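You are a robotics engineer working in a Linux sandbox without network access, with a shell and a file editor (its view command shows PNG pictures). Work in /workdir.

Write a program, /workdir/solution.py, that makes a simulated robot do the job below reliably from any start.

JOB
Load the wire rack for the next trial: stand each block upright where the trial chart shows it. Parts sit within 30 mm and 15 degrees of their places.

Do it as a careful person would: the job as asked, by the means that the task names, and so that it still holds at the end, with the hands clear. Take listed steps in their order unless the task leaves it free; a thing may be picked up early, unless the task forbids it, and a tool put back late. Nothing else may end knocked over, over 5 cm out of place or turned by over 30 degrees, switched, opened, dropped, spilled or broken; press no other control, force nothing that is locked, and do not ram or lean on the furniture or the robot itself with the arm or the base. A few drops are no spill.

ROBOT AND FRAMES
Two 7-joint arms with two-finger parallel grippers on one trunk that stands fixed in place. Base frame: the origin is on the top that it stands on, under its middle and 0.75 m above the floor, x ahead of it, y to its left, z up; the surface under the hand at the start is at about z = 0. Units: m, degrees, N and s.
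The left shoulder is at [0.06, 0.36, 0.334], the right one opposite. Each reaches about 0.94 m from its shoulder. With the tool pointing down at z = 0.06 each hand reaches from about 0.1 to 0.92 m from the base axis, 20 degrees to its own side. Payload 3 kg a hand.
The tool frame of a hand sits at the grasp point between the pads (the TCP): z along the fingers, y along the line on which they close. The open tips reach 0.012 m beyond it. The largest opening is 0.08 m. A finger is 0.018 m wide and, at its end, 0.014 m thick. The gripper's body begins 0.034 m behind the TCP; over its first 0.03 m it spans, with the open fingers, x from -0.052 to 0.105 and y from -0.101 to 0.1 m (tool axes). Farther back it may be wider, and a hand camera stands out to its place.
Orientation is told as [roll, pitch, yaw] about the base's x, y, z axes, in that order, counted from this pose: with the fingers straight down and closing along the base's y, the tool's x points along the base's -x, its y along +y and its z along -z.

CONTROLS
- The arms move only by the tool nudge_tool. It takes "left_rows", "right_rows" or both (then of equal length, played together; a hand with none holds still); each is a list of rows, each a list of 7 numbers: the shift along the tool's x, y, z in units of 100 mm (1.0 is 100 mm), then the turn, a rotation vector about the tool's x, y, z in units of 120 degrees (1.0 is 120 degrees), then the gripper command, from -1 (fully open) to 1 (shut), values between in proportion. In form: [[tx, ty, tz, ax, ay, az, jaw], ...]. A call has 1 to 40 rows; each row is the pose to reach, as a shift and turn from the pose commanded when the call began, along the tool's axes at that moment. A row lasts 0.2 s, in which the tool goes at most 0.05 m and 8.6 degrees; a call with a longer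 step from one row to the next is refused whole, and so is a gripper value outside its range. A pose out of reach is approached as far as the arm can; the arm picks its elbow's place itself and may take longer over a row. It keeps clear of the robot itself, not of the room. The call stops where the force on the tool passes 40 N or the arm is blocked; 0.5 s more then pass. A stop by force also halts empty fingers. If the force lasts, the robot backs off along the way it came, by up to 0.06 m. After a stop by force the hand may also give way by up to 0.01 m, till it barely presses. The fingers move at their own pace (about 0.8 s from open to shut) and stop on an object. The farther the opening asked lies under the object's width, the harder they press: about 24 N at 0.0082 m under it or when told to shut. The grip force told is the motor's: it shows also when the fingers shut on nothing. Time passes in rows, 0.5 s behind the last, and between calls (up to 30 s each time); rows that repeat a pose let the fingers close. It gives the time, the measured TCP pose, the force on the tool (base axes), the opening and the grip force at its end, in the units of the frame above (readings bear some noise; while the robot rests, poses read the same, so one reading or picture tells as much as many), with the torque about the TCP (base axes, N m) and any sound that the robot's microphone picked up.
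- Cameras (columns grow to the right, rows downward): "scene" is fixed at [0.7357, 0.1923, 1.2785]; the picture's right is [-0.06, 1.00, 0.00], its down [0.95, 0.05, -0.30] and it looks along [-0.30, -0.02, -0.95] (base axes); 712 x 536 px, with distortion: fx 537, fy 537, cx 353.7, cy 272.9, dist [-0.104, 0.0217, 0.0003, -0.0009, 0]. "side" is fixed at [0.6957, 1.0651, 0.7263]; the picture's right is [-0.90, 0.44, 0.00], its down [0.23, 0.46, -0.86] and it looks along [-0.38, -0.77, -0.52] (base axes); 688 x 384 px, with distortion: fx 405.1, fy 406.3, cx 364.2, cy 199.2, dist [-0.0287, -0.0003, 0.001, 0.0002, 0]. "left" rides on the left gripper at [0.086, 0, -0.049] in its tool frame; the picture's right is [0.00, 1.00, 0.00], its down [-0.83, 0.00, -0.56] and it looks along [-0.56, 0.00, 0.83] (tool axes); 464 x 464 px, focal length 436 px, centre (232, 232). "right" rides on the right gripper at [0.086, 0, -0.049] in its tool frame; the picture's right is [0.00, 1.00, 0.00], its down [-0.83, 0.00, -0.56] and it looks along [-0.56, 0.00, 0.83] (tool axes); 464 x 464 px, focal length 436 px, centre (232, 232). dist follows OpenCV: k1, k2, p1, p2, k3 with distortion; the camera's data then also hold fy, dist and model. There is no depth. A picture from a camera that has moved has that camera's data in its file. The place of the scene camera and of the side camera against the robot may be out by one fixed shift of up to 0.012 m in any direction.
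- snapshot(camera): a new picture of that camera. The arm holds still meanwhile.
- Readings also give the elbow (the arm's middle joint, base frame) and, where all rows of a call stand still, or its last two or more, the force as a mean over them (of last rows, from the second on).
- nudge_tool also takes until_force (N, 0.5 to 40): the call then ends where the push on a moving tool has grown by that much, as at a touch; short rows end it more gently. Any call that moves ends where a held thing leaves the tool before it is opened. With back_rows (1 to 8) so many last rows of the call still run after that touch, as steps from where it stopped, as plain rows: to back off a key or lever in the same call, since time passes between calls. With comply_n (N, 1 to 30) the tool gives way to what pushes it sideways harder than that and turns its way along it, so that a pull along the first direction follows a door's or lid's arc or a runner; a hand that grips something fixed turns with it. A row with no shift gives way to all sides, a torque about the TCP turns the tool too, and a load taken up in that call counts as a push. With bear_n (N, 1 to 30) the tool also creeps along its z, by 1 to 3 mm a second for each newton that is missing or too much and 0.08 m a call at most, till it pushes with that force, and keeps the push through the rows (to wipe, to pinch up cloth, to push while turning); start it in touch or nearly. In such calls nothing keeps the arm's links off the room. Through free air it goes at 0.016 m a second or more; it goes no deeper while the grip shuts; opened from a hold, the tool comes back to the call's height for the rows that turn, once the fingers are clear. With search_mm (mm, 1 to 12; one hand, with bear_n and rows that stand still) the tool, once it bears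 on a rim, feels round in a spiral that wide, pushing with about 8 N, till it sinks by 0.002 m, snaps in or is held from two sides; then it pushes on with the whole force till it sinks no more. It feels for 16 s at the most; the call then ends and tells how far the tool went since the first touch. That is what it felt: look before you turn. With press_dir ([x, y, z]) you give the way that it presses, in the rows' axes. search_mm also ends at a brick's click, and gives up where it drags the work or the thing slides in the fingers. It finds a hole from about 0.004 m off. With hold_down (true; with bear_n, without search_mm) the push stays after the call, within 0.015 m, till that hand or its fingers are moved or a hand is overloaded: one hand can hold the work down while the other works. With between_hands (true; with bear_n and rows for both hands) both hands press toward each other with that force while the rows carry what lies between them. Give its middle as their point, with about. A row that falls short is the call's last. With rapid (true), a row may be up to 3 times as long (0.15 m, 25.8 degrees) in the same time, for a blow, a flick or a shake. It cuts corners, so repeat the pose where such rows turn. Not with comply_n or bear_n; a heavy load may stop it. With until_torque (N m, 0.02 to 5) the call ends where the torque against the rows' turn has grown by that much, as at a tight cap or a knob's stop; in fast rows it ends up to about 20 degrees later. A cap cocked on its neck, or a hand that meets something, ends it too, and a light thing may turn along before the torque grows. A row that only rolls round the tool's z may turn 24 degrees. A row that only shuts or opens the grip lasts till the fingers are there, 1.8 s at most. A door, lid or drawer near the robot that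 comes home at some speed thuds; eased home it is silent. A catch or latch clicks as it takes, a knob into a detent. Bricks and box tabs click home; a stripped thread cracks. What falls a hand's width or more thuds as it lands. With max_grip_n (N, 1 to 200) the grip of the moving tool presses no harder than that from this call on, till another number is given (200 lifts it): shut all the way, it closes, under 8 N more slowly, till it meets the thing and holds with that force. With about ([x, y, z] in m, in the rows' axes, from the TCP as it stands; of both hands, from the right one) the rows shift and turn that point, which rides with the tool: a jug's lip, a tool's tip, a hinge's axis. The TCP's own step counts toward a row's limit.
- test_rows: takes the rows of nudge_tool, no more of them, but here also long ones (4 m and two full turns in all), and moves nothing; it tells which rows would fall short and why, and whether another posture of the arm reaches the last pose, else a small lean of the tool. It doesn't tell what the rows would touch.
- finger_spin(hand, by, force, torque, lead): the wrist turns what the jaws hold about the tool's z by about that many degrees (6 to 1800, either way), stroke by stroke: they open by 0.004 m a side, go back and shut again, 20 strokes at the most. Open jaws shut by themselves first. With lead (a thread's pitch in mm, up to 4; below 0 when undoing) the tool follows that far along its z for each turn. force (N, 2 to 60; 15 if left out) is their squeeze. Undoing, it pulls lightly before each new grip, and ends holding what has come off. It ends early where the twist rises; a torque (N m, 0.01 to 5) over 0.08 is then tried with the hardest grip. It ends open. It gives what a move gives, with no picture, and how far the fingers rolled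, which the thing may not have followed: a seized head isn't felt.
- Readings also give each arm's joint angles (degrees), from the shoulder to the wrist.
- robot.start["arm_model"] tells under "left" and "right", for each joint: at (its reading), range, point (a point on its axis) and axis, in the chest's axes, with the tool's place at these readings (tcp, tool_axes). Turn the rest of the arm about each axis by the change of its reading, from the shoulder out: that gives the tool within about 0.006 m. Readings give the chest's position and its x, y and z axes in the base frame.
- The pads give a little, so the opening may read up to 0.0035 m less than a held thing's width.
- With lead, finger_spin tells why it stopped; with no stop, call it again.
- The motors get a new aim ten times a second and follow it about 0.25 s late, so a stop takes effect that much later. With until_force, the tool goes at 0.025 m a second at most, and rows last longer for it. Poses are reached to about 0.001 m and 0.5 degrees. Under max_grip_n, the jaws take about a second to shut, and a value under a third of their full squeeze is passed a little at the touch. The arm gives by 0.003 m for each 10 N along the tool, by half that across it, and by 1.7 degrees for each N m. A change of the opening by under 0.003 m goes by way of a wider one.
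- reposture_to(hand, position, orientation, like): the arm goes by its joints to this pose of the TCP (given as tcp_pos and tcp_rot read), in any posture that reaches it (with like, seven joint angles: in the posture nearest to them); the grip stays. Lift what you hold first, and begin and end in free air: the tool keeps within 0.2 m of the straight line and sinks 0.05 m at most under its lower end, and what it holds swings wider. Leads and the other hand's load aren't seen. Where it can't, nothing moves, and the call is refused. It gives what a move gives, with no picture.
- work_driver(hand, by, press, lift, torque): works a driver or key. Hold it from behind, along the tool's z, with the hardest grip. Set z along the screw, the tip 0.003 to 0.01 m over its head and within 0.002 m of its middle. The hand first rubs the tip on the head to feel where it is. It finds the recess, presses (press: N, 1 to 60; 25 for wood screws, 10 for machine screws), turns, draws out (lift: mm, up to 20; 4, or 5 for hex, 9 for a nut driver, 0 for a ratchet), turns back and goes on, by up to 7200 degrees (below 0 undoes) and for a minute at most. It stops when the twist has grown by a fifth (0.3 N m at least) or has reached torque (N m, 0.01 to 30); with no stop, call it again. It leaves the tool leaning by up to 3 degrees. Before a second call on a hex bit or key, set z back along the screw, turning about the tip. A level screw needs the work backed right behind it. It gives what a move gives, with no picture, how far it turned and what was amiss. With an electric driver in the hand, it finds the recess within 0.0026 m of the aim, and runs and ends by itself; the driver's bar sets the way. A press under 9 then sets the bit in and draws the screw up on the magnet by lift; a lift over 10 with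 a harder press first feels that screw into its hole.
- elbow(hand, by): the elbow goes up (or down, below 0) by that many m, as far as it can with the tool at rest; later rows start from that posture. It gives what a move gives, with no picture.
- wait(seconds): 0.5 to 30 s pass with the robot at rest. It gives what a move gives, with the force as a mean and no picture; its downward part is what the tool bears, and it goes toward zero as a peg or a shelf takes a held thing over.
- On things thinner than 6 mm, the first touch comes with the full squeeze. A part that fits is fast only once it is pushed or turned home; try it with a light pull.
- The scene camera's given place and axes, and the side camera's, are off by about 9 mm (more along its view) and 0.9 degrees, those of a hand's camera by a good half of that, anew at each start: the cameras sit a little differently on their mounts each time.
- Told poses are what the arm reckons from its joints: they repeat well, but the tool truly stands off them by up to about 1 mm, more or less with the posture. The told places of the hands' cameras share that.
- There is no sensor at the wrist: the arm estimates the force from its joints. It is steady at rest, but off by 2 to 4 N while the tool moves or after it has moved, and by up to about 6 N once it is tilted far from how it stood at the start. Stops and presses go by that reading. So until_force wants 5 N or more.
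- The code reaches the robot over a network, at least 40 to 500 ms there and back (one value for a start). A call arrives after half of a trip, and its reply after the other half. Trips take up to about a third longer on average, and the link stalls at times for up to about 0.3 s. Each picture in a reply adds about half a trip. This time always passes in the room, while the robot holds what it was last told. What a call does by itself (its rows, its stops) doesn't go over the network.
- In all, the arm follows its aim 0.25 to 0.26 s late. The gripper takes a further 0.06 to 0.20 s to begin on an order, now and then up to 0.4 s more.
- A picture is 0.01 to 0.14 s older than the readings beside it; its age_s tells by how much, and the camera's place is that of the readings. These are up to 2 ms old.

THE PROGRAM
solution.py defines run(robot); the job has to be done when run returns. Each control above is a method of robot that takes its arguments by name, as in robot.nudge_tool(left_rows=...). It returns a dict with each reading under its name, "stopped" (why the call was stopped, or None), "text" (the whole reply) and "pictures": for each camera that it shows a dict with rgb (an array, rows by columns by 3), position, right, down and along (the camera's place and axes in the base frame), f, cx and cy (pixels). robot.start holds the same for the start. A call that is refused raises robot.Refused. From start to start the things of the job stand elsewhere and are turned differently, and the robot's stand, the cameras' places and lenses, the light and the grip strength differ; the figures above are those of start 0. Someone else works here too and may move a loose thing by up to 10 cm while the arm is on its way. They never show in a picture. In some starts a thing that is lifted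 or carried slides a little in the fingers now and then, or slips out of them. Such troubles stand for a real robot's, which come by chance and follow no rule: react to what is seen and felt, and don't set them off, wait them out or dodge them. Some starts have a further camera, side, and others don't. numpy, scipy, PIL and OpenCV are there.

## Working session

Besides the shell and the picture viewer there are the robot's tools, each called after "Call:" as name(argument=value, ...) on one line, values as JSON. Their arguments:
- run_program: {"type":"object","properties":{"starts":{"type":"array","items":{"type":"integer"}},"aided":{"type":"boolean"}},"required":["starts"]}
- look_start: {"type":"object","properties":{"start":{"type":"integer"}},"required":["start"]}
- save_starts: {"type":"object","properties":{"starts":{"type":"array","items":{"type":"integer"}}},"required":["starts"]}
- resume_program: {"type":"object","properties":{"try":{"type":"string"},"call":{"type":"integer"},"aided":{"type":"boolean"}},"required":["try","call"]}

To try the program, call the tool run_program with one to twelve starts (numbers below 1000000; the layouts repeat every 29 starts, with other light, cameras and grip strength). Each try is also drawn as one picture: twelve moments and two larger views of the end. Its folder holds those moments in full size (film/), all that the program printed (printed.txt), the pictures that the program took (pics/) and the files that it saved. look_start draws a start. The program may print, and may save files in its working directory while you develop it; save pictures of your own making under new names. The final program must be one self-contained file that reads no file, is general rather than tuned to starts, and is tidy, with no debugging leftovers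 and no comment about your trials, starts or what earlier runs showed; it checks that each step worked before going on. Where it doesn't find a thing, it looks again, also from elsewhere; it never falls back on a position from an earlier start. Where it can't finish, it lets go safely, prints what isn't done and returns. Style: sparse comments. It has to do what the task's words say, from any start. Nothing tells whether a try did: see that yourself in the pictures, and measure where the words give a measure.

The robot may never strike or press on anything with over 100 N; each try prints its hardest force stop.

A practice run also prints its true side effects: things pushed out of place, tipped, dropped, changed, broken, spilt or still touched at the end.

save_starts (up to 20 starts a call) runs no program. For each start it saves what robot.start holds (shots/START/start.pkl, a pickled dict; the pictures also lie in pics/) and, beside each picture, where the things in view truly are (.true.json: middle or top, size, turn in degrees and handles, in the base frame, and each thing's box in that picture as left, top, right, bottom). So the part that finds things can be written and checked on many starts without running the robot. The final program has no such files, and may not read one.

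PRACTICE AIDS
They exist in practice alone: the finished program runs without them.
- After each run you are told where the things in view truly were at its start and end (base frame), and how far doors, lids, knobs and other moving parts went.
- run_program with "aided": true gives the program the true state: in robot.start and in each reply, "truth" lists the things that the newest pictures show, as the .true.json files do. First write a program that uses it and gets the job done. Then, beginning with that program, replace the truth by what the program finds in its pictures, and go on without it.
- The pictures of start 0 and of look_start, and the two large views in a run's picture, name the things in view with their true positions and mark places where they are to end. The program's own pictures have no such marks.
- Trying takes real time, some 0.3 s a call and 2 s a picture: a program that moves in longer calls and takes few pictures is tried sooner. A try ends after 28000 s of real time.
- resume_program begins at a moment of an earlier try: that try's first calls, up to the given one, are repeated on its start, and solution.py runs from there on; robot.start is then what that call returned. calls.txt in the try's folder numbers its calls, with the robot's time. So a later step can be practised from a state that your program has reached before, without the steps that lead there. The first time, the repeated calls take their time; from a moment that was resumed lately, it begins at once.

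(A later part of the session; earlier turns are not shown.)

View /workdir/v/a.png

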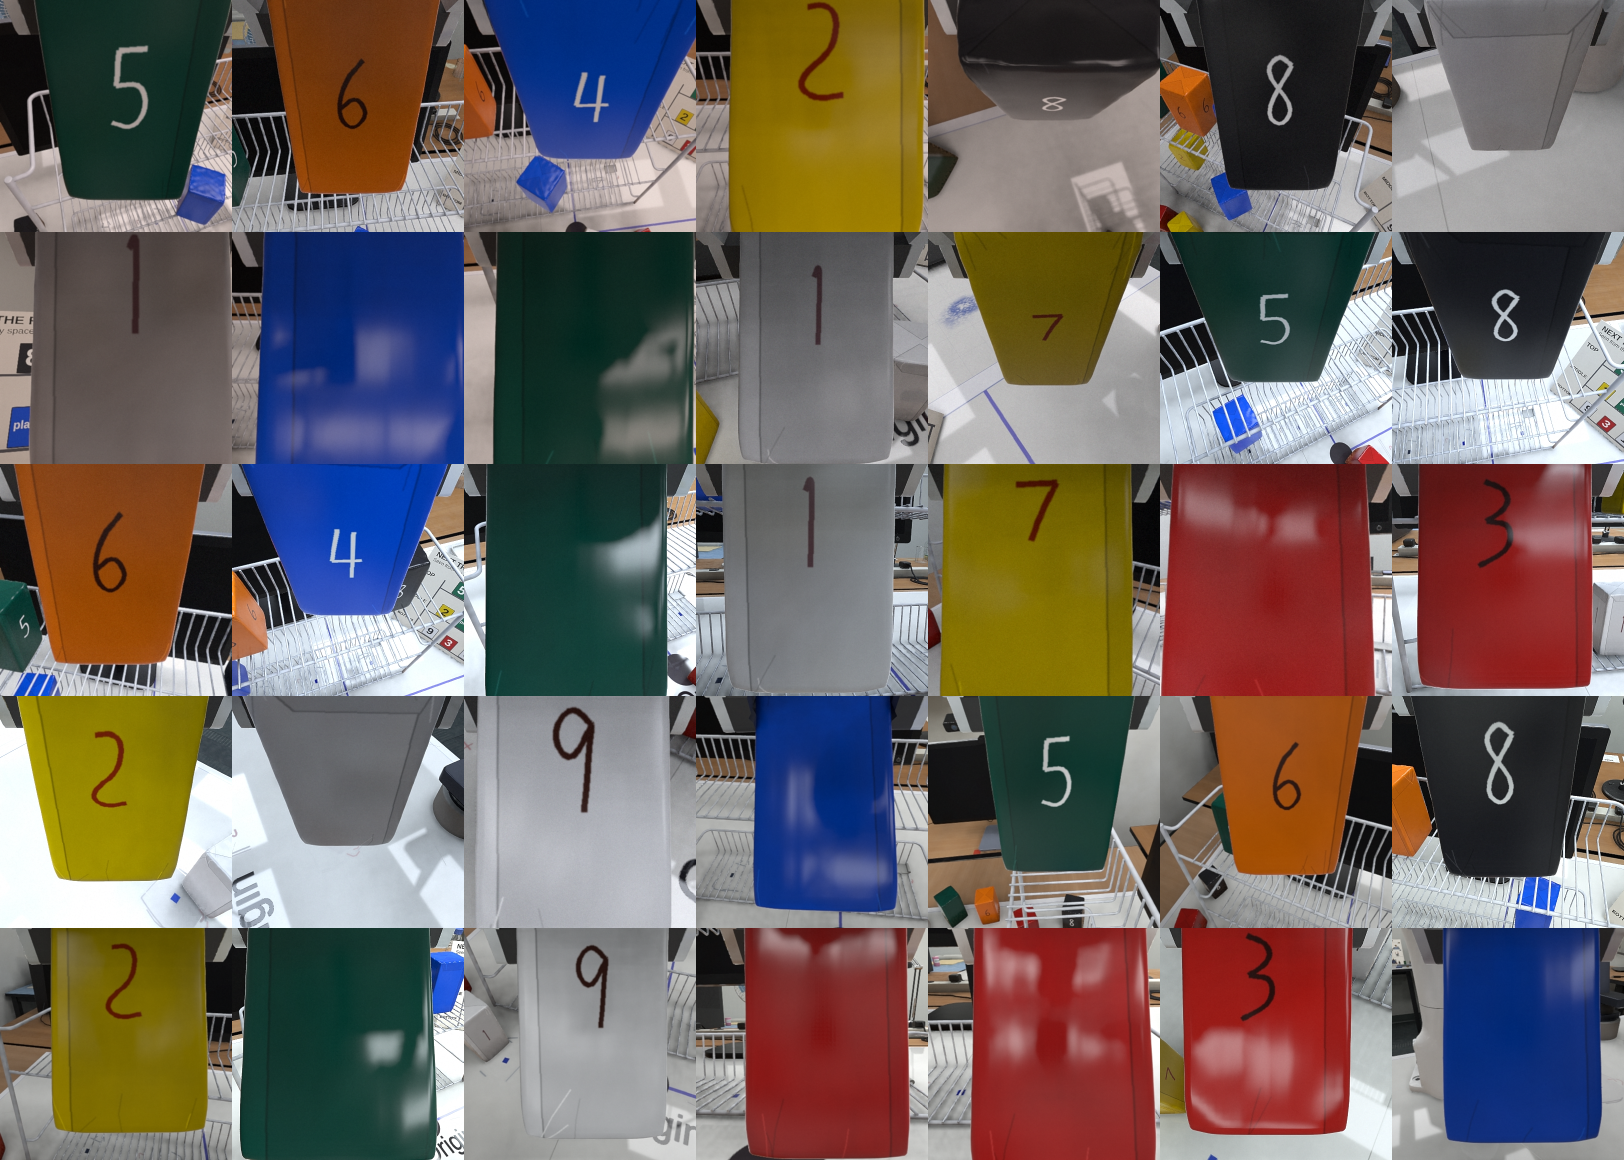

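```bash
cd /workdir; wc -l src/*.py; cat src/a_geo.py src/b_arm.py src/c_see.py
```

```text
  146 src/a_geo.py
  142 src/b_arm.py
  290 src/c_see.py
  141 src/d_rack.py
   97 src/d_read.py
  309 src/e_plan.py
  104 src/f_body.py
  274 src/g_bench.py
  340 src/h_job.py
 1843 total
"""Loads the wire rack with the blocks as the trial chart shows them."""
import itertools
from collections import Counter
from contextlib import suppress

import cv2
import numpy as np
from scipy.ndimage import map_coordinates
from scipy.optimize import linear_sum_assignment
from scipy.spatial.transform import Rotation

SIDES = ("left", "right")
UP = np.array([0.0, 0.0, 1.0])
TOOL_DOWN = np.diag([-1.0, 1.0, -1.0])
BLOCK_HALF = np.array([0.027, 0.027, 0.051])
CORNERS = np.array(list(itertools.product((-1, 1), repeat=3)), float)
EDGES = np.array([(a, b) for a, b in itertools.combinations(range(8), 2) if a ^ b in (1, 2, 4)])
EDGE_SIDES = (CORNERS[EDGES[:, 0]] + CORNERS[EDGES[:, 1]]) / 2
RANDOM = np.random.default_rng(0)


# ---------------------------------------------------------------- geometry

def dot(a, b):
    return np.einsum("...i,...i->...", a, b)


def norm(v):
    return np.sqrt(dot(v, v))


def unit(v):
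    return v / (norm(v)[..., None] + 1e-12)


def turn(axes, degrees):
    return Rotation.from_euler(axes, degrees, degrees=True).as_matrix()


def from_rotvec(v):
    return Rotation.from_rotvec(v.reshape(-1, 3)).as_matrix().reshape(v.shape + (3,))


def to_rotvec(R):
    return Rotation.from_matrix(R.reshape(-1, 3, 3)).as_rotvec().reshape(R.shape[:-1])


def rotate(R, v):
    return np.einsum("...ij,...j->...i", R, v)


def inverse(R):
    return np.swapaxes(R, -1, -2)


def angle_between(a, b):
    return np.degrees(np.arccos(np.clip(dot(unit(a), unit(b)), -1, 1)))


def grid_points(low, high, step):
    return np.array(list(itertools.product(*(np.arange(a, b, step) for a, b in zip(low, high)))))


class Box:
    def __init__(self, centre, axes=np.eye(3), half=BLOCK_HALF):
        self.centre = np.array(centre, float)
        self.axes = np.array(axes, float)
        self.half = np.array(half, float)

    def corners(self):
        return self.world(CORNERS * self.half)

    def world(self, local):
        return self.centre + np.asarray(local) @ self.axes.T

    def local(self, world):
        return (np.asarray(world) - self.centre) @ self.axes

    def part(self, low, high):
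        low, high = np.array(low), np.array(high)
        return Box(self.world((low + high) / 2), self.axes, abs(high - low) / 2)

    def carried(self, p, R):
        """This box, given in a frame at (p, R), in the frame outside."""
        return Box(p + R @ self.centre, R @ self.axes, self.half)

    def seen_from(self, p, R):
        return Box((self.centre - p) @ R, R.T @ self.axes, self.half)

    def distance(self, points):
        beyond = abs(self.local(points)) - self.half
        return norm(np.maximum(beyond, 0)) + np.minimum(beyond.max(-1), 0)


TABLE = Box((0, 0, 0))


def span(low, high):
    return TABLE.part(low, high)


def in_sight(eyes, points, boxes, margin=0.002):
    """Whether the lines from eyes to points pass clear of some boxes."""
    free = np.ones(np.broadcast(eyes, points).shape[:-1], bool)
    for box in boxes:
        start = box.local(eyes)
        ray = box.local(points) - start + 1e-12
        ends = np.stack([(-box.half - margin - start) / ray, (box.half + margin - start) / ray])
        near, far = ends.min(0).max(-1), ends.max(0).min(-1)
        free &= (near > far) | (near > 1) | (far < 0)
    return free


def box_gap(c1, R1, h1, c2, R2, h2):
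    """Widest separating-axis gap between pairs of boxes; below 0 where they overlap."""
    R = inverse(R1) @ R2
    t = rotate(inverse(R1), c2 - c1)
    A = abs(R)
    gap = np.maximum((abs(t) - h1 - rotate(A, h2)).max(-1),
                     (abs(rotate(inverse(R), t)) - h2 - rotate(inverse(A), h1)).max(-1))
    i, j = [1, 2, 0], [2, 0, 1]
    reach = (h1[..., i, None] * A[..., j, :] + h1[..., j, None] * A[..., i, :]
             + h2[..., None, i] * A[..., j] + h2[..., None, j] * A[..., i])
    apart = abs(t[..., j, None] * R[..., i, :] - t[..., i, None] * R[..., j, :]) - reach
    length = np.sqrt(np.maximum(1 - R * R, 1e-4))
    return np.maximum(gap, np.where(length > 0.05, apart / length, -1).max((-1, -2)))


def gap_between(a, b):
    return float(box_gap(a.centre, a.axes, a.half, b.centre, b.axes, b.half))


def swept_gaps(parts, P, R, obstacles, enough=0.03):
    """The least gap between boxes that ride on the poses (P, R) and some obstacles, for each pose."""
    (c1, R1, h1), (c2, R2, h2) = ([np.array(v) for v in zip(*((b.centre, b.axes, b.half) for b in boxes))]
                                  for boxes in (parts, obstacles))
    shape, P, R = P.shape[:-1], P.reshape(-1, 3), R.reshape(-1, 3, 3)
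    centres = P[:, None] + rotate(R[:, None], c1)
    near = np.stack([box.distance(centres) for box in obstacles], -1) < norm(h1)[:, None] + enough
    pose, part, other = np.nonzero(near)
    gaps = np.full(len(P), enough)
    np.minimum.at(gaps, pose, box_gap(centres[pose, part], R[pose] @ R1[part], h1[part],
                                      c2[other], R2[other], h2[other]))
    return gaps.reshape(shape)


# ---------------------------------------------------------------- the robot's body

UPPER, FORE, CROOK, WRIST, TOOL = 0.316, 0.384, 0.0825, 0.088, 0.207
CHAIN = [(0, 0, 0), (0, -1, 0), (0, 1, UPPER), (CROOK, 1, 0), (-CROOK, -1, FORE), (0, 1, 0), (WRIST, 1, 0)]
# link, centre in that link's frame, radius
LINK_BALLS = np.array([
    (0, 0, -0.04, -0.08, 0.062), (1, 0, 0, 0.06, 0.068), (1, 0, 0, -0.06, 0.068), (1, 0, -0.08, 0.035, 0.066),
    (1, 0, -0.15, 0, 0.064), (2, 0, 0, -0.10, 0.062), (2, 0.035, 0.025, -0.055, 0.062), (2, 0.0825, 0.055, 0, 0.06),
    (3, 0, 0, 0.055, 0.06), (3, -0.04, 0.045, 0.03, 0.062), (3, -0.0825, 0.10, 0, 0.061),
    (4, 0, 0, -0.225, 0.06), (4, 0, 0.045, -0.18, 0.05), (4, 0, 0.075, -0.135, 0.038),
    (4, 0, 0.085, -0.09, 0.038), (4, 0, 0.088, -0.045, 0.042), (4, 0, 0.08, 0, 0.056),
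    (5, 0, 0, -0.02, 0.053), (5, 0, 0, 0.015, 0.052), (5, 0.045, 0.015, 0.005, 0.052),
    (5, 0.088, 0.05, 0, 0.05), (5, 0.088, 0.015, 0, 0.05), (5, 0.088, -0.015, 0, 0.048),
    (5, 0.088, -0.045, 0, 0.047), (5, 0.088, -0.075, 0, 0.046)])
BALL_LINKS, BALL_RADII = LINK_BALLS[:, 0].astype(int), LINK_BALLS[:, 4]
SHOULDER_BALLS, WRIST_BALLS = 5, 15
HAND_BALLS = np.array([(0, y, z, 0.031) for y in (-0.08, -0.04, 0, 0.04, 0.08) for z in (-0.052, -0.086)]
                      + [(0, y, z, 0.02) for y in (-0.046, 0.046) for z in (-0.002, -0.022)]
                      + [(-0.033, 0, -0.067, 0.031), (0.05, 0, -0.072, 0.026), (0.086, 0, -0.057, 0.029)])
HAND_BOXES = [span((-0.023, -0.101, -0.104), (0.023, 0.101, -0.034)),
              span((-0.052, -0.017, -0.088), (-0.02, 0.017, -0.047)),
              span((0.02, -0.014, -0.095), (0.06, 0.014, -0.055)),
              span((0.06, -0.016, -0.078), (0.106, 0.016, -0.038))]
STAND = [span((-0.11, -0.04, 0), (0.075, 0.04, 0.115)),
         Box((-0.125, 0, 0.52), turn("y", -17), (0.03, 0.022, 0.45))]
CAMERA_AT = np.array([0.086, 0, -0.049])
CAMERA_AXES = turn("y", -34.1) @ np.array([[0, -1, 0], [1, 0, 0], [0, 0, 1.0]])
OPEN = 0.08


def finger_boxes(opening):
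    return [span((-wide, s * opening / 2, start), (wide, s * (opening / 2 + thick), end)) for s in (-1, 1)
            for wide, thick, start, end in ((0.009, 0.015, -0.008, 0.012), (0.01, 0.021, -0.02, -0.008),
                                            (0.011, 0.026, -0.034, -0.02))]


class KeepOut(Box):
    """Part of the cylinder round an arm's column that the robot's own control keeps the hands out of."""


class Arm:
    """Kinematics of one arm. Postures are in radians, with the same signs for both arms."""

    def __init__(self, name, start):
        self.name = name
        self.side = 1 if name == "left" else -1
        model = start["arm_model"][name]
        self.shoulder = np.array(start["chest position"]) + model["point"][0]
        self.signs = np.array([-self.side, 1, -self.side, -1, -self.side, -1, -self.side])
        limits = self.posture(np.array(model["range"]).T)
        self.low, self.high = limits.min(0), limits.max(0)
        self.high[3], self.low[5] = np.radians([-30, 38])  # short of a straight elbow and a folded wrist
        self.ball_centres = LINK_BALLS[:, 1:4].copy()
        self.ball_centres[np.arange(len(LINK_BALLS)), np.where(BALL_LINKS % 2, 2, 1)] *= -self.side
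        self.boxes = HAND_BOXES + [span((-0.033, 0, -0.142), (0.033, self.side * 0.092, -0.104))]
        self.hand_balls = np.vstack([HAND_BALLS, (0, self.side * 0.064, -0.123, 0.038)])
        x, y, _ = self.shoulder
        self.column = [span((x - 0.07, y - 0.07, 0), (x + 0.07, y + 0.07, 0.15)),
                       span((x - 0.16, y - 0.098, 0), (x + 0.02, y + 0.098, 0.1)),
                       span((x - 0.055, y - 0.055, 0.15), (x + 0.055, y + 0.055, 0.21))]
        self.keep_out = [KeepOut((x, y, 0.105), turn("z", a), (0.102, 0.0273, 0.105)) for a in range(0, 180, 30)]

    def posture(self, reading):
        return np.radians(np.asarray(reading) * self.signs + [0, 0, 0, 0, 0, 180, 0])

    def frames(self, q):
        """Origins and axes of the seven links and the tool, for an array of postures."""
        origins, axes = np.empty(q.shape[:-1] + (8, 3)), np.empty(q.shape[:-1] + (8, 3, 3))
        (x, y, z), p = np.eye(3), self.shoulder
        cos, sin = np.cos(q)[..., None], np.sin(q)[..., None]
        for i, (ahead, twist, along) in enumerate(CHAIN):
            if twist:
                y, z = twist * z, -twist * y
            if ahead or along:
                p = p + ahead * x + along * z
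            x, y = cos[..., i, :] * x + sin[..., i, :] * y, cos[..., i, :] * y - sin[..., i, :] * x
            origins[..., i, :], axes[..., i, :, 0], axes[..., i, :, 1], axes[..., i, :, 2] = p, x, y, z
        origins[..., 7, :], axes[..., 7, :, :] = p + TOOL * z, axes[..., 6, :, :] * (-1, -1, 1)
        return origins, axes

    def tool(self, q):
        origins, axes = self.frames(q)
        return origins[..., 7, :], axes[..., 7, :, :]

    def elbow_height(self, q):
        return self.frames(q)[0][..., 3, 2]

    def balls(self, origins, axes):
        return np.concatenate([origins[..., k, None, :] + self.ball_centres[BALL_LINKS == k] @ inverse(axes[..., k, :, :])
                               for k in range(6)], -2)

    def hand(self, opening):
        return self.boxes + finger_boxes(opening)

    def slack(self, q):
        return (np.minimum(q - self.low, self.high - q) * (1, 1, 1, 2.5, 1, 1.3, 1)).min(-1)

    def postures(self, p, R, count=60):
        """Every way to hold the tool at a pose, sampled along the last joint."""
        q7 = np.linspace(self.low[6], self.high[6], count)
        x6, y6 = np.outer(np.sin(q7), R[:, 1]) - np.outer(np.cos(q7), R[:, 0]), -R[:, 2]
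        z6 = np.cross(x6, y6)
        V = p - TOOL * R[:, 2] - WRIST * x6 - self.shoulder
        a, b = np.hypot(UPPER, CROOK), np.hypot(FORE, CROOK)
        found = []
        with np.errstate(invalid="ignore"):
            q4 = (np.arccos((a * a + b * b - dot(V, V)) / (2 * a * b)) - np.pi
                  - np.arctan(CROOK / UPPER) - np.arctan(CROOK / FORE))
            c, s = np.cos(q4)[:, None], np.sin(q4)[:, None]
            vx, vy = CROOK * (c - 1) + UPPER * s, FORE - CROOK * s + UPPER * c
            for branch in (1, -1):
                q6 = np.arctan2(dot(V, x6), V @ y6) + branch * np.arccos(vy[:, 0] / np.hypot(dot(V, x6), V @ y6))
                y4 = np.sin(q6)[:, None] * x6 + np.cos(q6)[:, None] * y6
                x4 = (V - vy * y4) / vx
                z4 = np.cross(x4, y4)
                x3, z3 = c * x4 - s * y4, s * x4 + c * y4
                found += [np.stack([np.arctan2(m * z3[:, 1], m * z3[:, 0]), m * np.arccos(z3[:, 2]),
                                    np.arctan2(-m * z4[:, 2], -m * x3[:, 2]), q4,
                                    np.arctan2(dot(z6, x4), dot(z6, z4)), q6 % (2 * np.pi), q7], -1) for m in (1, -1)]
            found = np.concatenate(found)
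            return found[self.slack(found) > 0]

    def step(self, q, p, R, wish=0):
        """The least change of the joints toward a pose, as the arm's own control takes it, and the tool's miss."""
        origins, axes = self.frames(q)
        z = axes[:, :7, :, 2]
        J = np.concatenate([np.cross(z, origins[:, 7:] - origins[:, :7]), z], -1)
        twist = R @ inverse(axes[:, 7])
        miss = np.concatenate([p - origins[:, 7], (twist - inverse(twist))[:, [2, 0, 1], [1, 2, 0]] / 2], -1)
        wish = np.broadcast_to(wish, q.shape)
        push = np.linalg.solve(inverse(J) @ J + 1e-6 * np.eye(6), (miss - rotate(inverse(J), wish))[..., None])
        return q + wish + rotate(J, push[..., 0])

    def follow(self, q, P, R):
        """The postures along tool paths (paths by steps), and where the joints would have to jump."""
        track = [q]
        for t in range(P.shape[1]):
            track.append(self.step(self.step(track[-1], P[:, t], R[:, t]), P[:, t], R[:, t]))
        track = np.stack(track, 1)
        return track[:, 1:], abs(np.diff(track, axis=1)).max(-1) > 0.24


# ---------------------------------------------------------------- seeing boxes

FLANKS = np.array([-9, -7.5, -6, -4.5, -3, 3, 4.5, 6, 7.5, 9])
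ANCHOR_SLACK = np.repeat([0.001, 0.015, 0.0003], 3)
LEVEL_SLACK = np.array([0.0008, 0.01, 0.01, 0.001, 0.001, 0.0012])
MOUNT_PLAY = np.array([0.004, 0.004, 0.008, 0.007, 0.007, 0.009])


class View:
    """One picture with its camera, edge maps and the depth of the robot's own parts."""

    def __init__(self, camera, picture, mount, balls=(), boxes=()):
        self.camera, self.mount = camera, mount
        self.focal = np.array([picture["f"], picture.get("fy", picture["f"])])
        self.middle = np.array([picture["cx"], picture["cy"]]) - 0.5
        self.origin = np.array(picture["position"], float)
        self.told_axes = np.array([picture["right"], picture["down"], picture["along"]], float).T
        rgb = np.ascontiguousarray(picture["rgb"])
        if "dist" in picture:
            K = np.array([[self.focal[0], 0, self.middle[0]], [0, self.focal[1], self.middle[1]], [0, 0, 1]])
            rgb = cv2.undistort(rgb, K, np.array(picture["dist"], float))
        self.rgb = rgb.astype(np.float32)
        self.size = np.array(rgb.shape[1::-1])
        self.log = cv2.GaussianBlur(np.log(self.rgb + 25), (0, 0), 0.9)
        gx, gy = (cv2.Sobel(self.log, cv2.CV_32F, *d) / 8 for d in ((1, 0), (0, 1)))
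        xx, yy, xy = dot(gx, gx), dot(gy, gy), dot(gx, gy)
        floor = max(0.009 ** 2, 4 * float(np.percentile(xx + yy, 30)))
        self.grain = np.dstack([xx - yy, 2 * xy, xx + yy]) / (xx + yy + floor)[..., None]
        self.robot_depth = np.full(rgb.shape[:2], 9, np.float32)
        self.paint(self.robot_depth, balls, boxes)

    def pose(self):
        return self.origin + self.told_axes @ self.mount[:3], self.told_axes @ from_rotvec(self.mount[3:])

    def project(self, points):
        origin, axes = self.pose()
        seen = (points - origin) @ axes
        depth = seen[..., 2]
        return seen[..., :2] / np.maximum(depth, 0.01)[..., None] * self.focal + self.middle, depth

    def rays(self, pixels):
        flat = (pixels - self.middle) / self.focal
        return np.concatenate([flat, np.ones_like(flat[..., :1])], -1) @ self.pose()[1].T

    def paint(self, depth_map, balls=(), boxes=(), grow=3):
        shapes = []
        for centre, radius in balls:
            ring = np.linspace(0, 2 * np.pi, 16, endpoint=False)[:, None]
            ray = centre - self.pose()[0]
            if norm(ray) > 1.2 * radius:
                a = unit(np.cross(ray, (0.3, 0.9, 0.1)))
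                shapes.append(centre + radius * (np.cos(ring) * a + np.sin(ring) * np.cross(unit(ray), a)))
        for points in shapes + [b.corners() for b in boxes]:
            pixels, depth = self.project(points)
            if depth.min() > 0.01:
                hull = cv2.convexHull(np.clip(pixels, -5000, 5000).round().astype(np.int32))
                mask = np.zeros(depth_map.shape, np.uint8)
                cv2.fillConvexPoly(mask, hull, 1)
                cv2.polylines(mask, [hull], True, 1, 2 * grow)
                np.minimum(depth_map, depth.mean(), out=depth_map, where=mask > 0)
        return depth_map

    def index(self, pixels):
        whole = np.clip(pixels + 0.5, 0, self.size - 1).astype(np.int32)
        return whole[..., 1], whole[..., 0]

    def open_at(self, pixels, depth, depth_map=None, border=2):
        depth_map = self.robot_depth if depth_map is None else depth_map
        inside = ((pixels >= border) & (pixels < self.size - 1 - border)).all(-1)
        return inside & (depth > 0.03) & (depth < depth_map[self.index(pixels)])

    def sees(self, points, others=()):
        return self.open_at(*self.project(points)) & in_sight(self.pose()[0], points, others)

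    def sample(self, image, pixels):
        flat = np.asarray(pixels, np.float32).reshape(-1, pixels.shape[-2], 2)
        values = cv2.remap(image, flat, None, cv2.INTER_LINEAR, borderMode=cv2.BORDER_REPLICATE)
        return values.reshape(pixels.shape[:-1] + image.shape[2:])


def calibrate(views, mounts):
    """A first guess of how the hand cameras sit on their mounts, from the features that two pictures share."""
    sift, marks, ends = cv2.SIFT_create(500, contrastThreshold=0.02), [], []
    for view in views:
        points, looks = sift.detectAndCompute(view.rgb.mean(-1).astype(np.uint8), (view.robot_depth > 8).astype(np.uint8))
        if len(points) > 2:
            marks.append((view, view.rays(np.array([p.pt for p in points])) @ view.pose()[1], looks))
    for (a, rays_a, looks_a), (b, rays_b, looks_b) in itertools.combinations(marks, 2):
        sure = [m for m, second in cv2.BFMatcher().knnMatch(looks_a, looks_b, k=2) if m.distance < 0.75 * second.distance]
        ends += [(view.origin, view.told_axes, SIDES.index(view.camera), ray) for m in sure if len(sure) > 5
                 for view, ray in ((a, rays_a[m.queryIdx]), (b, rays_b[m.trainIdx]))]
    if not ends:
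        return
    origin, axes, camera, ray = map(np.array, zip(*ends))

    def misses(x):
        mount = (x.reshape(2, 6) * MOUNT_PLAY)[camera]
        eyes, rays = origin + rotate(axes, mount[:, :3]), unit(rotate(axes, ray + np.cross(mount[:, 3:], ray)))
        base = unit(eyes[1::2] - eyes[::2])
        u, v = np.cross(base, rays[::2]), np.cross(base, rays[1::2])
        return views[0].focal[0] * dot(u, rays[1::2]) / (np.hypot(norm(u), norm(v)) + 1e-9)

    x = np.zeros(12)
    for pixels in np.geomspace(6, 0.8, 14):
        miss = misses(x)
        J = np.array([misses(x + d) - miss for d in 0.01 * np.eye(12)]) / 0.01
        weighted = J * 0.3 / (1 + (miss / pixels) ** 2) ** 2
        x -= np.linalg.solve(weighted @ J.T + np.eye(12), weighted @ miss + x)
    for name, mount in zip(SIDES, x.reshape(2, 6) * MOUNT_PLAY):
        mounts[name][:] = mount


def faces_seen(eye, half):
    """For each edge of a box, how many of its two faces look toward an eye given in the box's frame."""
    return ((eye[..., None, :] * EDGE_SIDES > half) & (EDGE_SIDES != 0)).sum(-1)


class Outliner:
    """Scores box poses by how well their edges lie along the edges of some pictures."""

    def __init__(self, views, blur, known=()):
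        self.layers = [(view, cv2.GaussianBlur(view.grain, (0, 0), blur(view) if callable(blur) else blur),
                        view.paint(view.robot_depth.copy(), boxes=known, grow=2)) for view in views]

    def score(self, centres, axes, half=BLOCK_HALF, marks=(0.25, 0.75)):
        total, weight = np.zeros(len(centres)), np.zeros(len(centres))
        offsets = (CORNERS * half) @ axes.T
        for view, grain, depth_map in self.layers:
            pixel, depth = view.project(centres)
            near = np.flatnonzero((depth > 0.06) & (abs(pixel - view.middle) < view.size * 0.55).all(-1))
            corners = view.project(centres[near, None] + offsets)[0].astype(np.float32)
            a = corners[:, EDGES[:, 0]]
            d = corners[:, EDGES[:, 1]] - a
            square = dot(d, d) + 1e-6
            cos2, sin2 = (d[..., 1] ** 2 - d[..., 0] ** 2) / square, -2 * d[..., 0] * d[..., 1] / square
            faces = faces_seen((view.pose()[0] - centres[near]) @ axes, half)
            worth = np.array([0, 1, 0.5])[faces] * np.minimum(np.sqrt(square) / 25, 1) / (7 * len(marks))
            for t in marks:
                at = a + t * d
                w = worth * view.open_at(at, depth[near, None] - 0.02, depth_map)
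                g = grain[view.index(at)]
                total[near] += dot(w, g[..., 0] * cos2 + g[..., 1] * sin2)
                weight[near] += w.sum(-1)
        return total / (weight + 0.5)


def edge_matches(view, box, others, reach):
    """Points on a box's visible edges, the edges' normals in the picture, and how far off the real edges lie."""
    corners = box.corners()
    faces = faces_seen(box.local(view.pose()[0]), box.half)
    edges = EDGES[faces > 0]
    t = np.linspace(0.12, 0.88, 15).reshape(3, 5)[None, :, :, None]
    points = corners[edges[:, 0], None, None] * (1 - t) + corners[edges[:, 1], None, None] * t
    pixels, depth = view.project(points)
    run = pixels[:, -1, -1] - pixels[:, 0, 0]
    normal = np.repeat(unit(run)[:, None, ::-1] * (1, -1), 3, 1)
    use = view.sees(points, others).all(-1) & (norm(run) > 7)[:, None]
    outer = np.repeat((faces[faces > 0] == 1)[:, None], 3, 1)[use]
    points, pixels, normal, depth = points[use][:, 2], pixels[use], normal[use], depth[use][:, 2]
    if not len(points):
        return None
    scale = np.maximum(view.focal[0] / depth / 1000, 1)[:, None]
    steps = np.linspace(-reach - 1, reach + 1, int(4 * reach) + 5)
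    across = pixels[:, :, None] + (scale * steps)[:, None, :, None] * normal[:, None, None]
    profile = view.sample(view.log, across).mean(1)
    slope = norm(profile[:, 3:] - profile[:, :-3]) / 1.5
    steps = (steps[3:] + steps[:-3]) / 2
    peaks = (slope[:, 1:-1] >= slope[:, :-2]) & (slope[:, 1:-1] >= slope[:, 2:])
    merit = peaks * np.sqrt(slope[:, 1:-1]) / (1 + 1.5 * (steps[1:-1] / reach) ** 2)
    row, k = np.arange(len(points)), merit.argmax(1) + 1
    before, top, after = slope[row, k - 1], slope[row, k], slope[row, k + 1]
    shift = steps[k] + 0.25 * np.clip((after - before) / (2 * top - before - after + 1e-9), -1, 1)
    beside = pixels[:, :, None] + (scale * (shift[:, None] + FLANKS))[:, None, :, None] * normal[:, None, None]
    flanks = np.median(view.sample(view.log, beside).mean(1).reshape(len(points), 2, -1, 3), 2)
    contrast = norm(flanks[:, 0] - flanks[:, 1])
    step = np.clip(contrast / (2 * top + 1e-6), 0, 1)  # a wire looks the same on both sides
    trust = peaks.any(1) * step / (1 + (0.012 / (top + 1e-6)) ** 2) / (1 + outer * (0.06 / (contrast + 1e-6)) ** 2)
    return points, normal, shift, scale[:, 0], trust, np.where(outer, 1, 0.35)


def refine(views, boxes, others=(), reaches=(10, 8, 6, 5, 4, 3, 2, 2), mounts=None, anchor=None):
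    """Fits boxes (and, if given, the cameras' mounts) to the pictures' edges. They rest, or keep near an anchor.

    Returns for each box the share of its outline that was found and the amount of it in view."""
    names = list(mounts or ())
    count = 9 * len(boxes) + 6 * len(names)
    for reach in reaches:
        H, g = np.zeros((count, count)), np.zeros(count)
        found, shown = np.zeros(len(boxes)), np.zeros(len(boxes))
        for i, box in enumerate(boxes):
            own = np.arange(9 * i, 9 * i + 9)
            rest = [b for b in [*boxes, *others] if b is not box]
            offsets = np.reshape([b.centre - box.centre for b in rest], (-1, 3))
            radii = np.array([norm(b.half) + norm(box.half) for b in rest])
            for view in views:
                pixel, depth = view.project(box.centre)
                if depth < 0.05 or (abs(pixel - view.middle) > view.size * 0.6).any():
                    continue
                near = norm(np.cross(offsets, unit(view.origin - box.centre))) < radii
                match = edge_matches(view, box, list(itertools.compress(rest, near)), reach)
                if match is None:
                    continue
                points, normal, shift, scale, trust, worth = match
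                origin, axes = view.pose()
                seen = (points - origin) @ axes
                lever = normal * view.focal / (seen[:, 2] * scale)[:, None]
                by_seen = np.column_stack([lever, -dot(lever, seen[:, :2]) / seen[:, 2]])
                by_point = by_seen @ axes.T
                J = [by_point, np.cross(points - box.centre, by_point),
                     by_point @ box.axes * box.local(points) / box.half]
                columns = own
                if view.camera in names:
                    J += [-by_seen, np.cross(by_seen, seen)]
                    columns = np.r_[own, 9 * len(boxes) + 6 * names.index(view.camera) + np.arange(6)]
                J = np.hstack(J)
                w = trust * worth / (1 + (shift / (0.4 * reach)) ** 2) * 0.5
                H[np.ix_(columns, columns)] += (J.T * w) @ J
                g[columns] += J.T @ (w * shift)
                found[i] += (worth * trust / (1 + (shift / (0.7 * reach)) ** 4)).sum()
                shown[i] += worth.sum()
            J, miss = box.tie_to(anchor) if anchor else box.tie_to_level()
            H[np.ix_(own, own)] += J.T @ J + np.diag(np.repeat([0.02, 0.3, 0.02], 3) ** -2.0)
            g[own] += J.T @ miss
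        for k, name in enumerate(names):
            own = 9 * len(boxes) + 6 * k + np.arange(6)
            H[own, own] += MOUNT_PLAY ** -2
            g[own] -= MOUNT_PLAY ** -2 * mounts[name]
        step = np.linalg.solve(H, g)
        for box, d in zip(boxes, step[:9 * len(boxes)].reshape(-1, 9)):
            box.centre, box.axes, box.half = box.centre + d[:3], from_rotvec(d[3:6]) @ box.axes, box.half + d[6:]
        for name, d in zip(names, step[9 * len(boxes):].reshape(-1, 6)):
            mounts[name] += d
    return found / (shown + 1e-9), shown / 20


class Block(Box):
    """A block and the level that it rests on: a frame whose xy plane is the table or a shelf."""

    def __init__(self, centre, axes, level, half=BLOCK_HALF):
        super().__init__(centre, axes, half)
        self.level, self.slot = level, None
        self.sides, self.numbered = [], [True] * 4

    def put(self, box):
        self.centre, self.axes, self.half = box.centre, box.axes, box.half

    def turned(self, axis="z", degrees=0):
        """The same box with its sides named anew."""
        R = turn(axis, degrees)
        return Block(self.centre, self.axes @ R, self.level, self.half @ abs(R))

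    def upright(self):
        return self.axes[:, 2] @ self.level.axes[:, 2] > 0.9

    def tie_to(self, anchor):
        miss = np.r_[anchor.centre - self.centre, to_rotvec(anchor.axes @ self.axes.T), anchor.half - self.half]
        return np.diag(1 / ANCHOR_SLACK), miss / ANCHOR_SLACK

    def tie_to_level(self):
        """The lowest corner touches the level, a face too unless the block leans, and the size is the usual one."""
        up = self.level.axes[:, 2]
        rise = up @ self.axes
        k = abs(rise).argmax()
        J, miss = np.zeros((6, 9)), np.zeros(6)
        J[0, :3], J[0, 6:], miss[0] = up, -abs(rise), abs(rise) @ self.half - self.level.local(self.centre)[2]
        if abs(rise[k]) > 0.98:
            J[1:3, 3:6] = self.level.axes[:, :2].T
            miss[1:3] = J[1:3, 3:6] @ np.cross(self.axes[:, k] * np.sign(rise[k]), up)
        J[3:, 6:], miss[3:] = np.eye(3), BLOCK_HALF - self.half
        return J / LEVEL_SLACK[:, None], miss / LEVEL_SLACK


def resting_poses(level, tilt):
    """The height of the middle of a block that rests tilted by some degrees, and the turns to try for it."""
    yaws = {0: range(0, 90, 13), 90: range(0, 180, 12)}.get(tilt, range(0, 360, 12))
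    return abs(turn("y", tilt)[2]) @ BLOCK_HALF, [level.axes @ turn("yz", (tilt, yaw)) for yaw in yaws]


def propose(outliner, level, spots, height, turns, most):
    """The best block poses on a level, one for each place, among the given spots (level xy)."""
    centres = level.world(np.column_stack([spots, np.full(len(spots), height)]))
    scores = np.array([outliner.score(centres, axes) for axes in turns])
    best, blocks = scores.max(0), []
    while len(blocks) < most and best.max() > 0.15:
        i = best.argmax()
        blocks.append(Block(centres[i], turns[scores[:, i].argmax()], level))
        best[norm(centres - centres[i]) < 0.03] = 0
    return blocks
```

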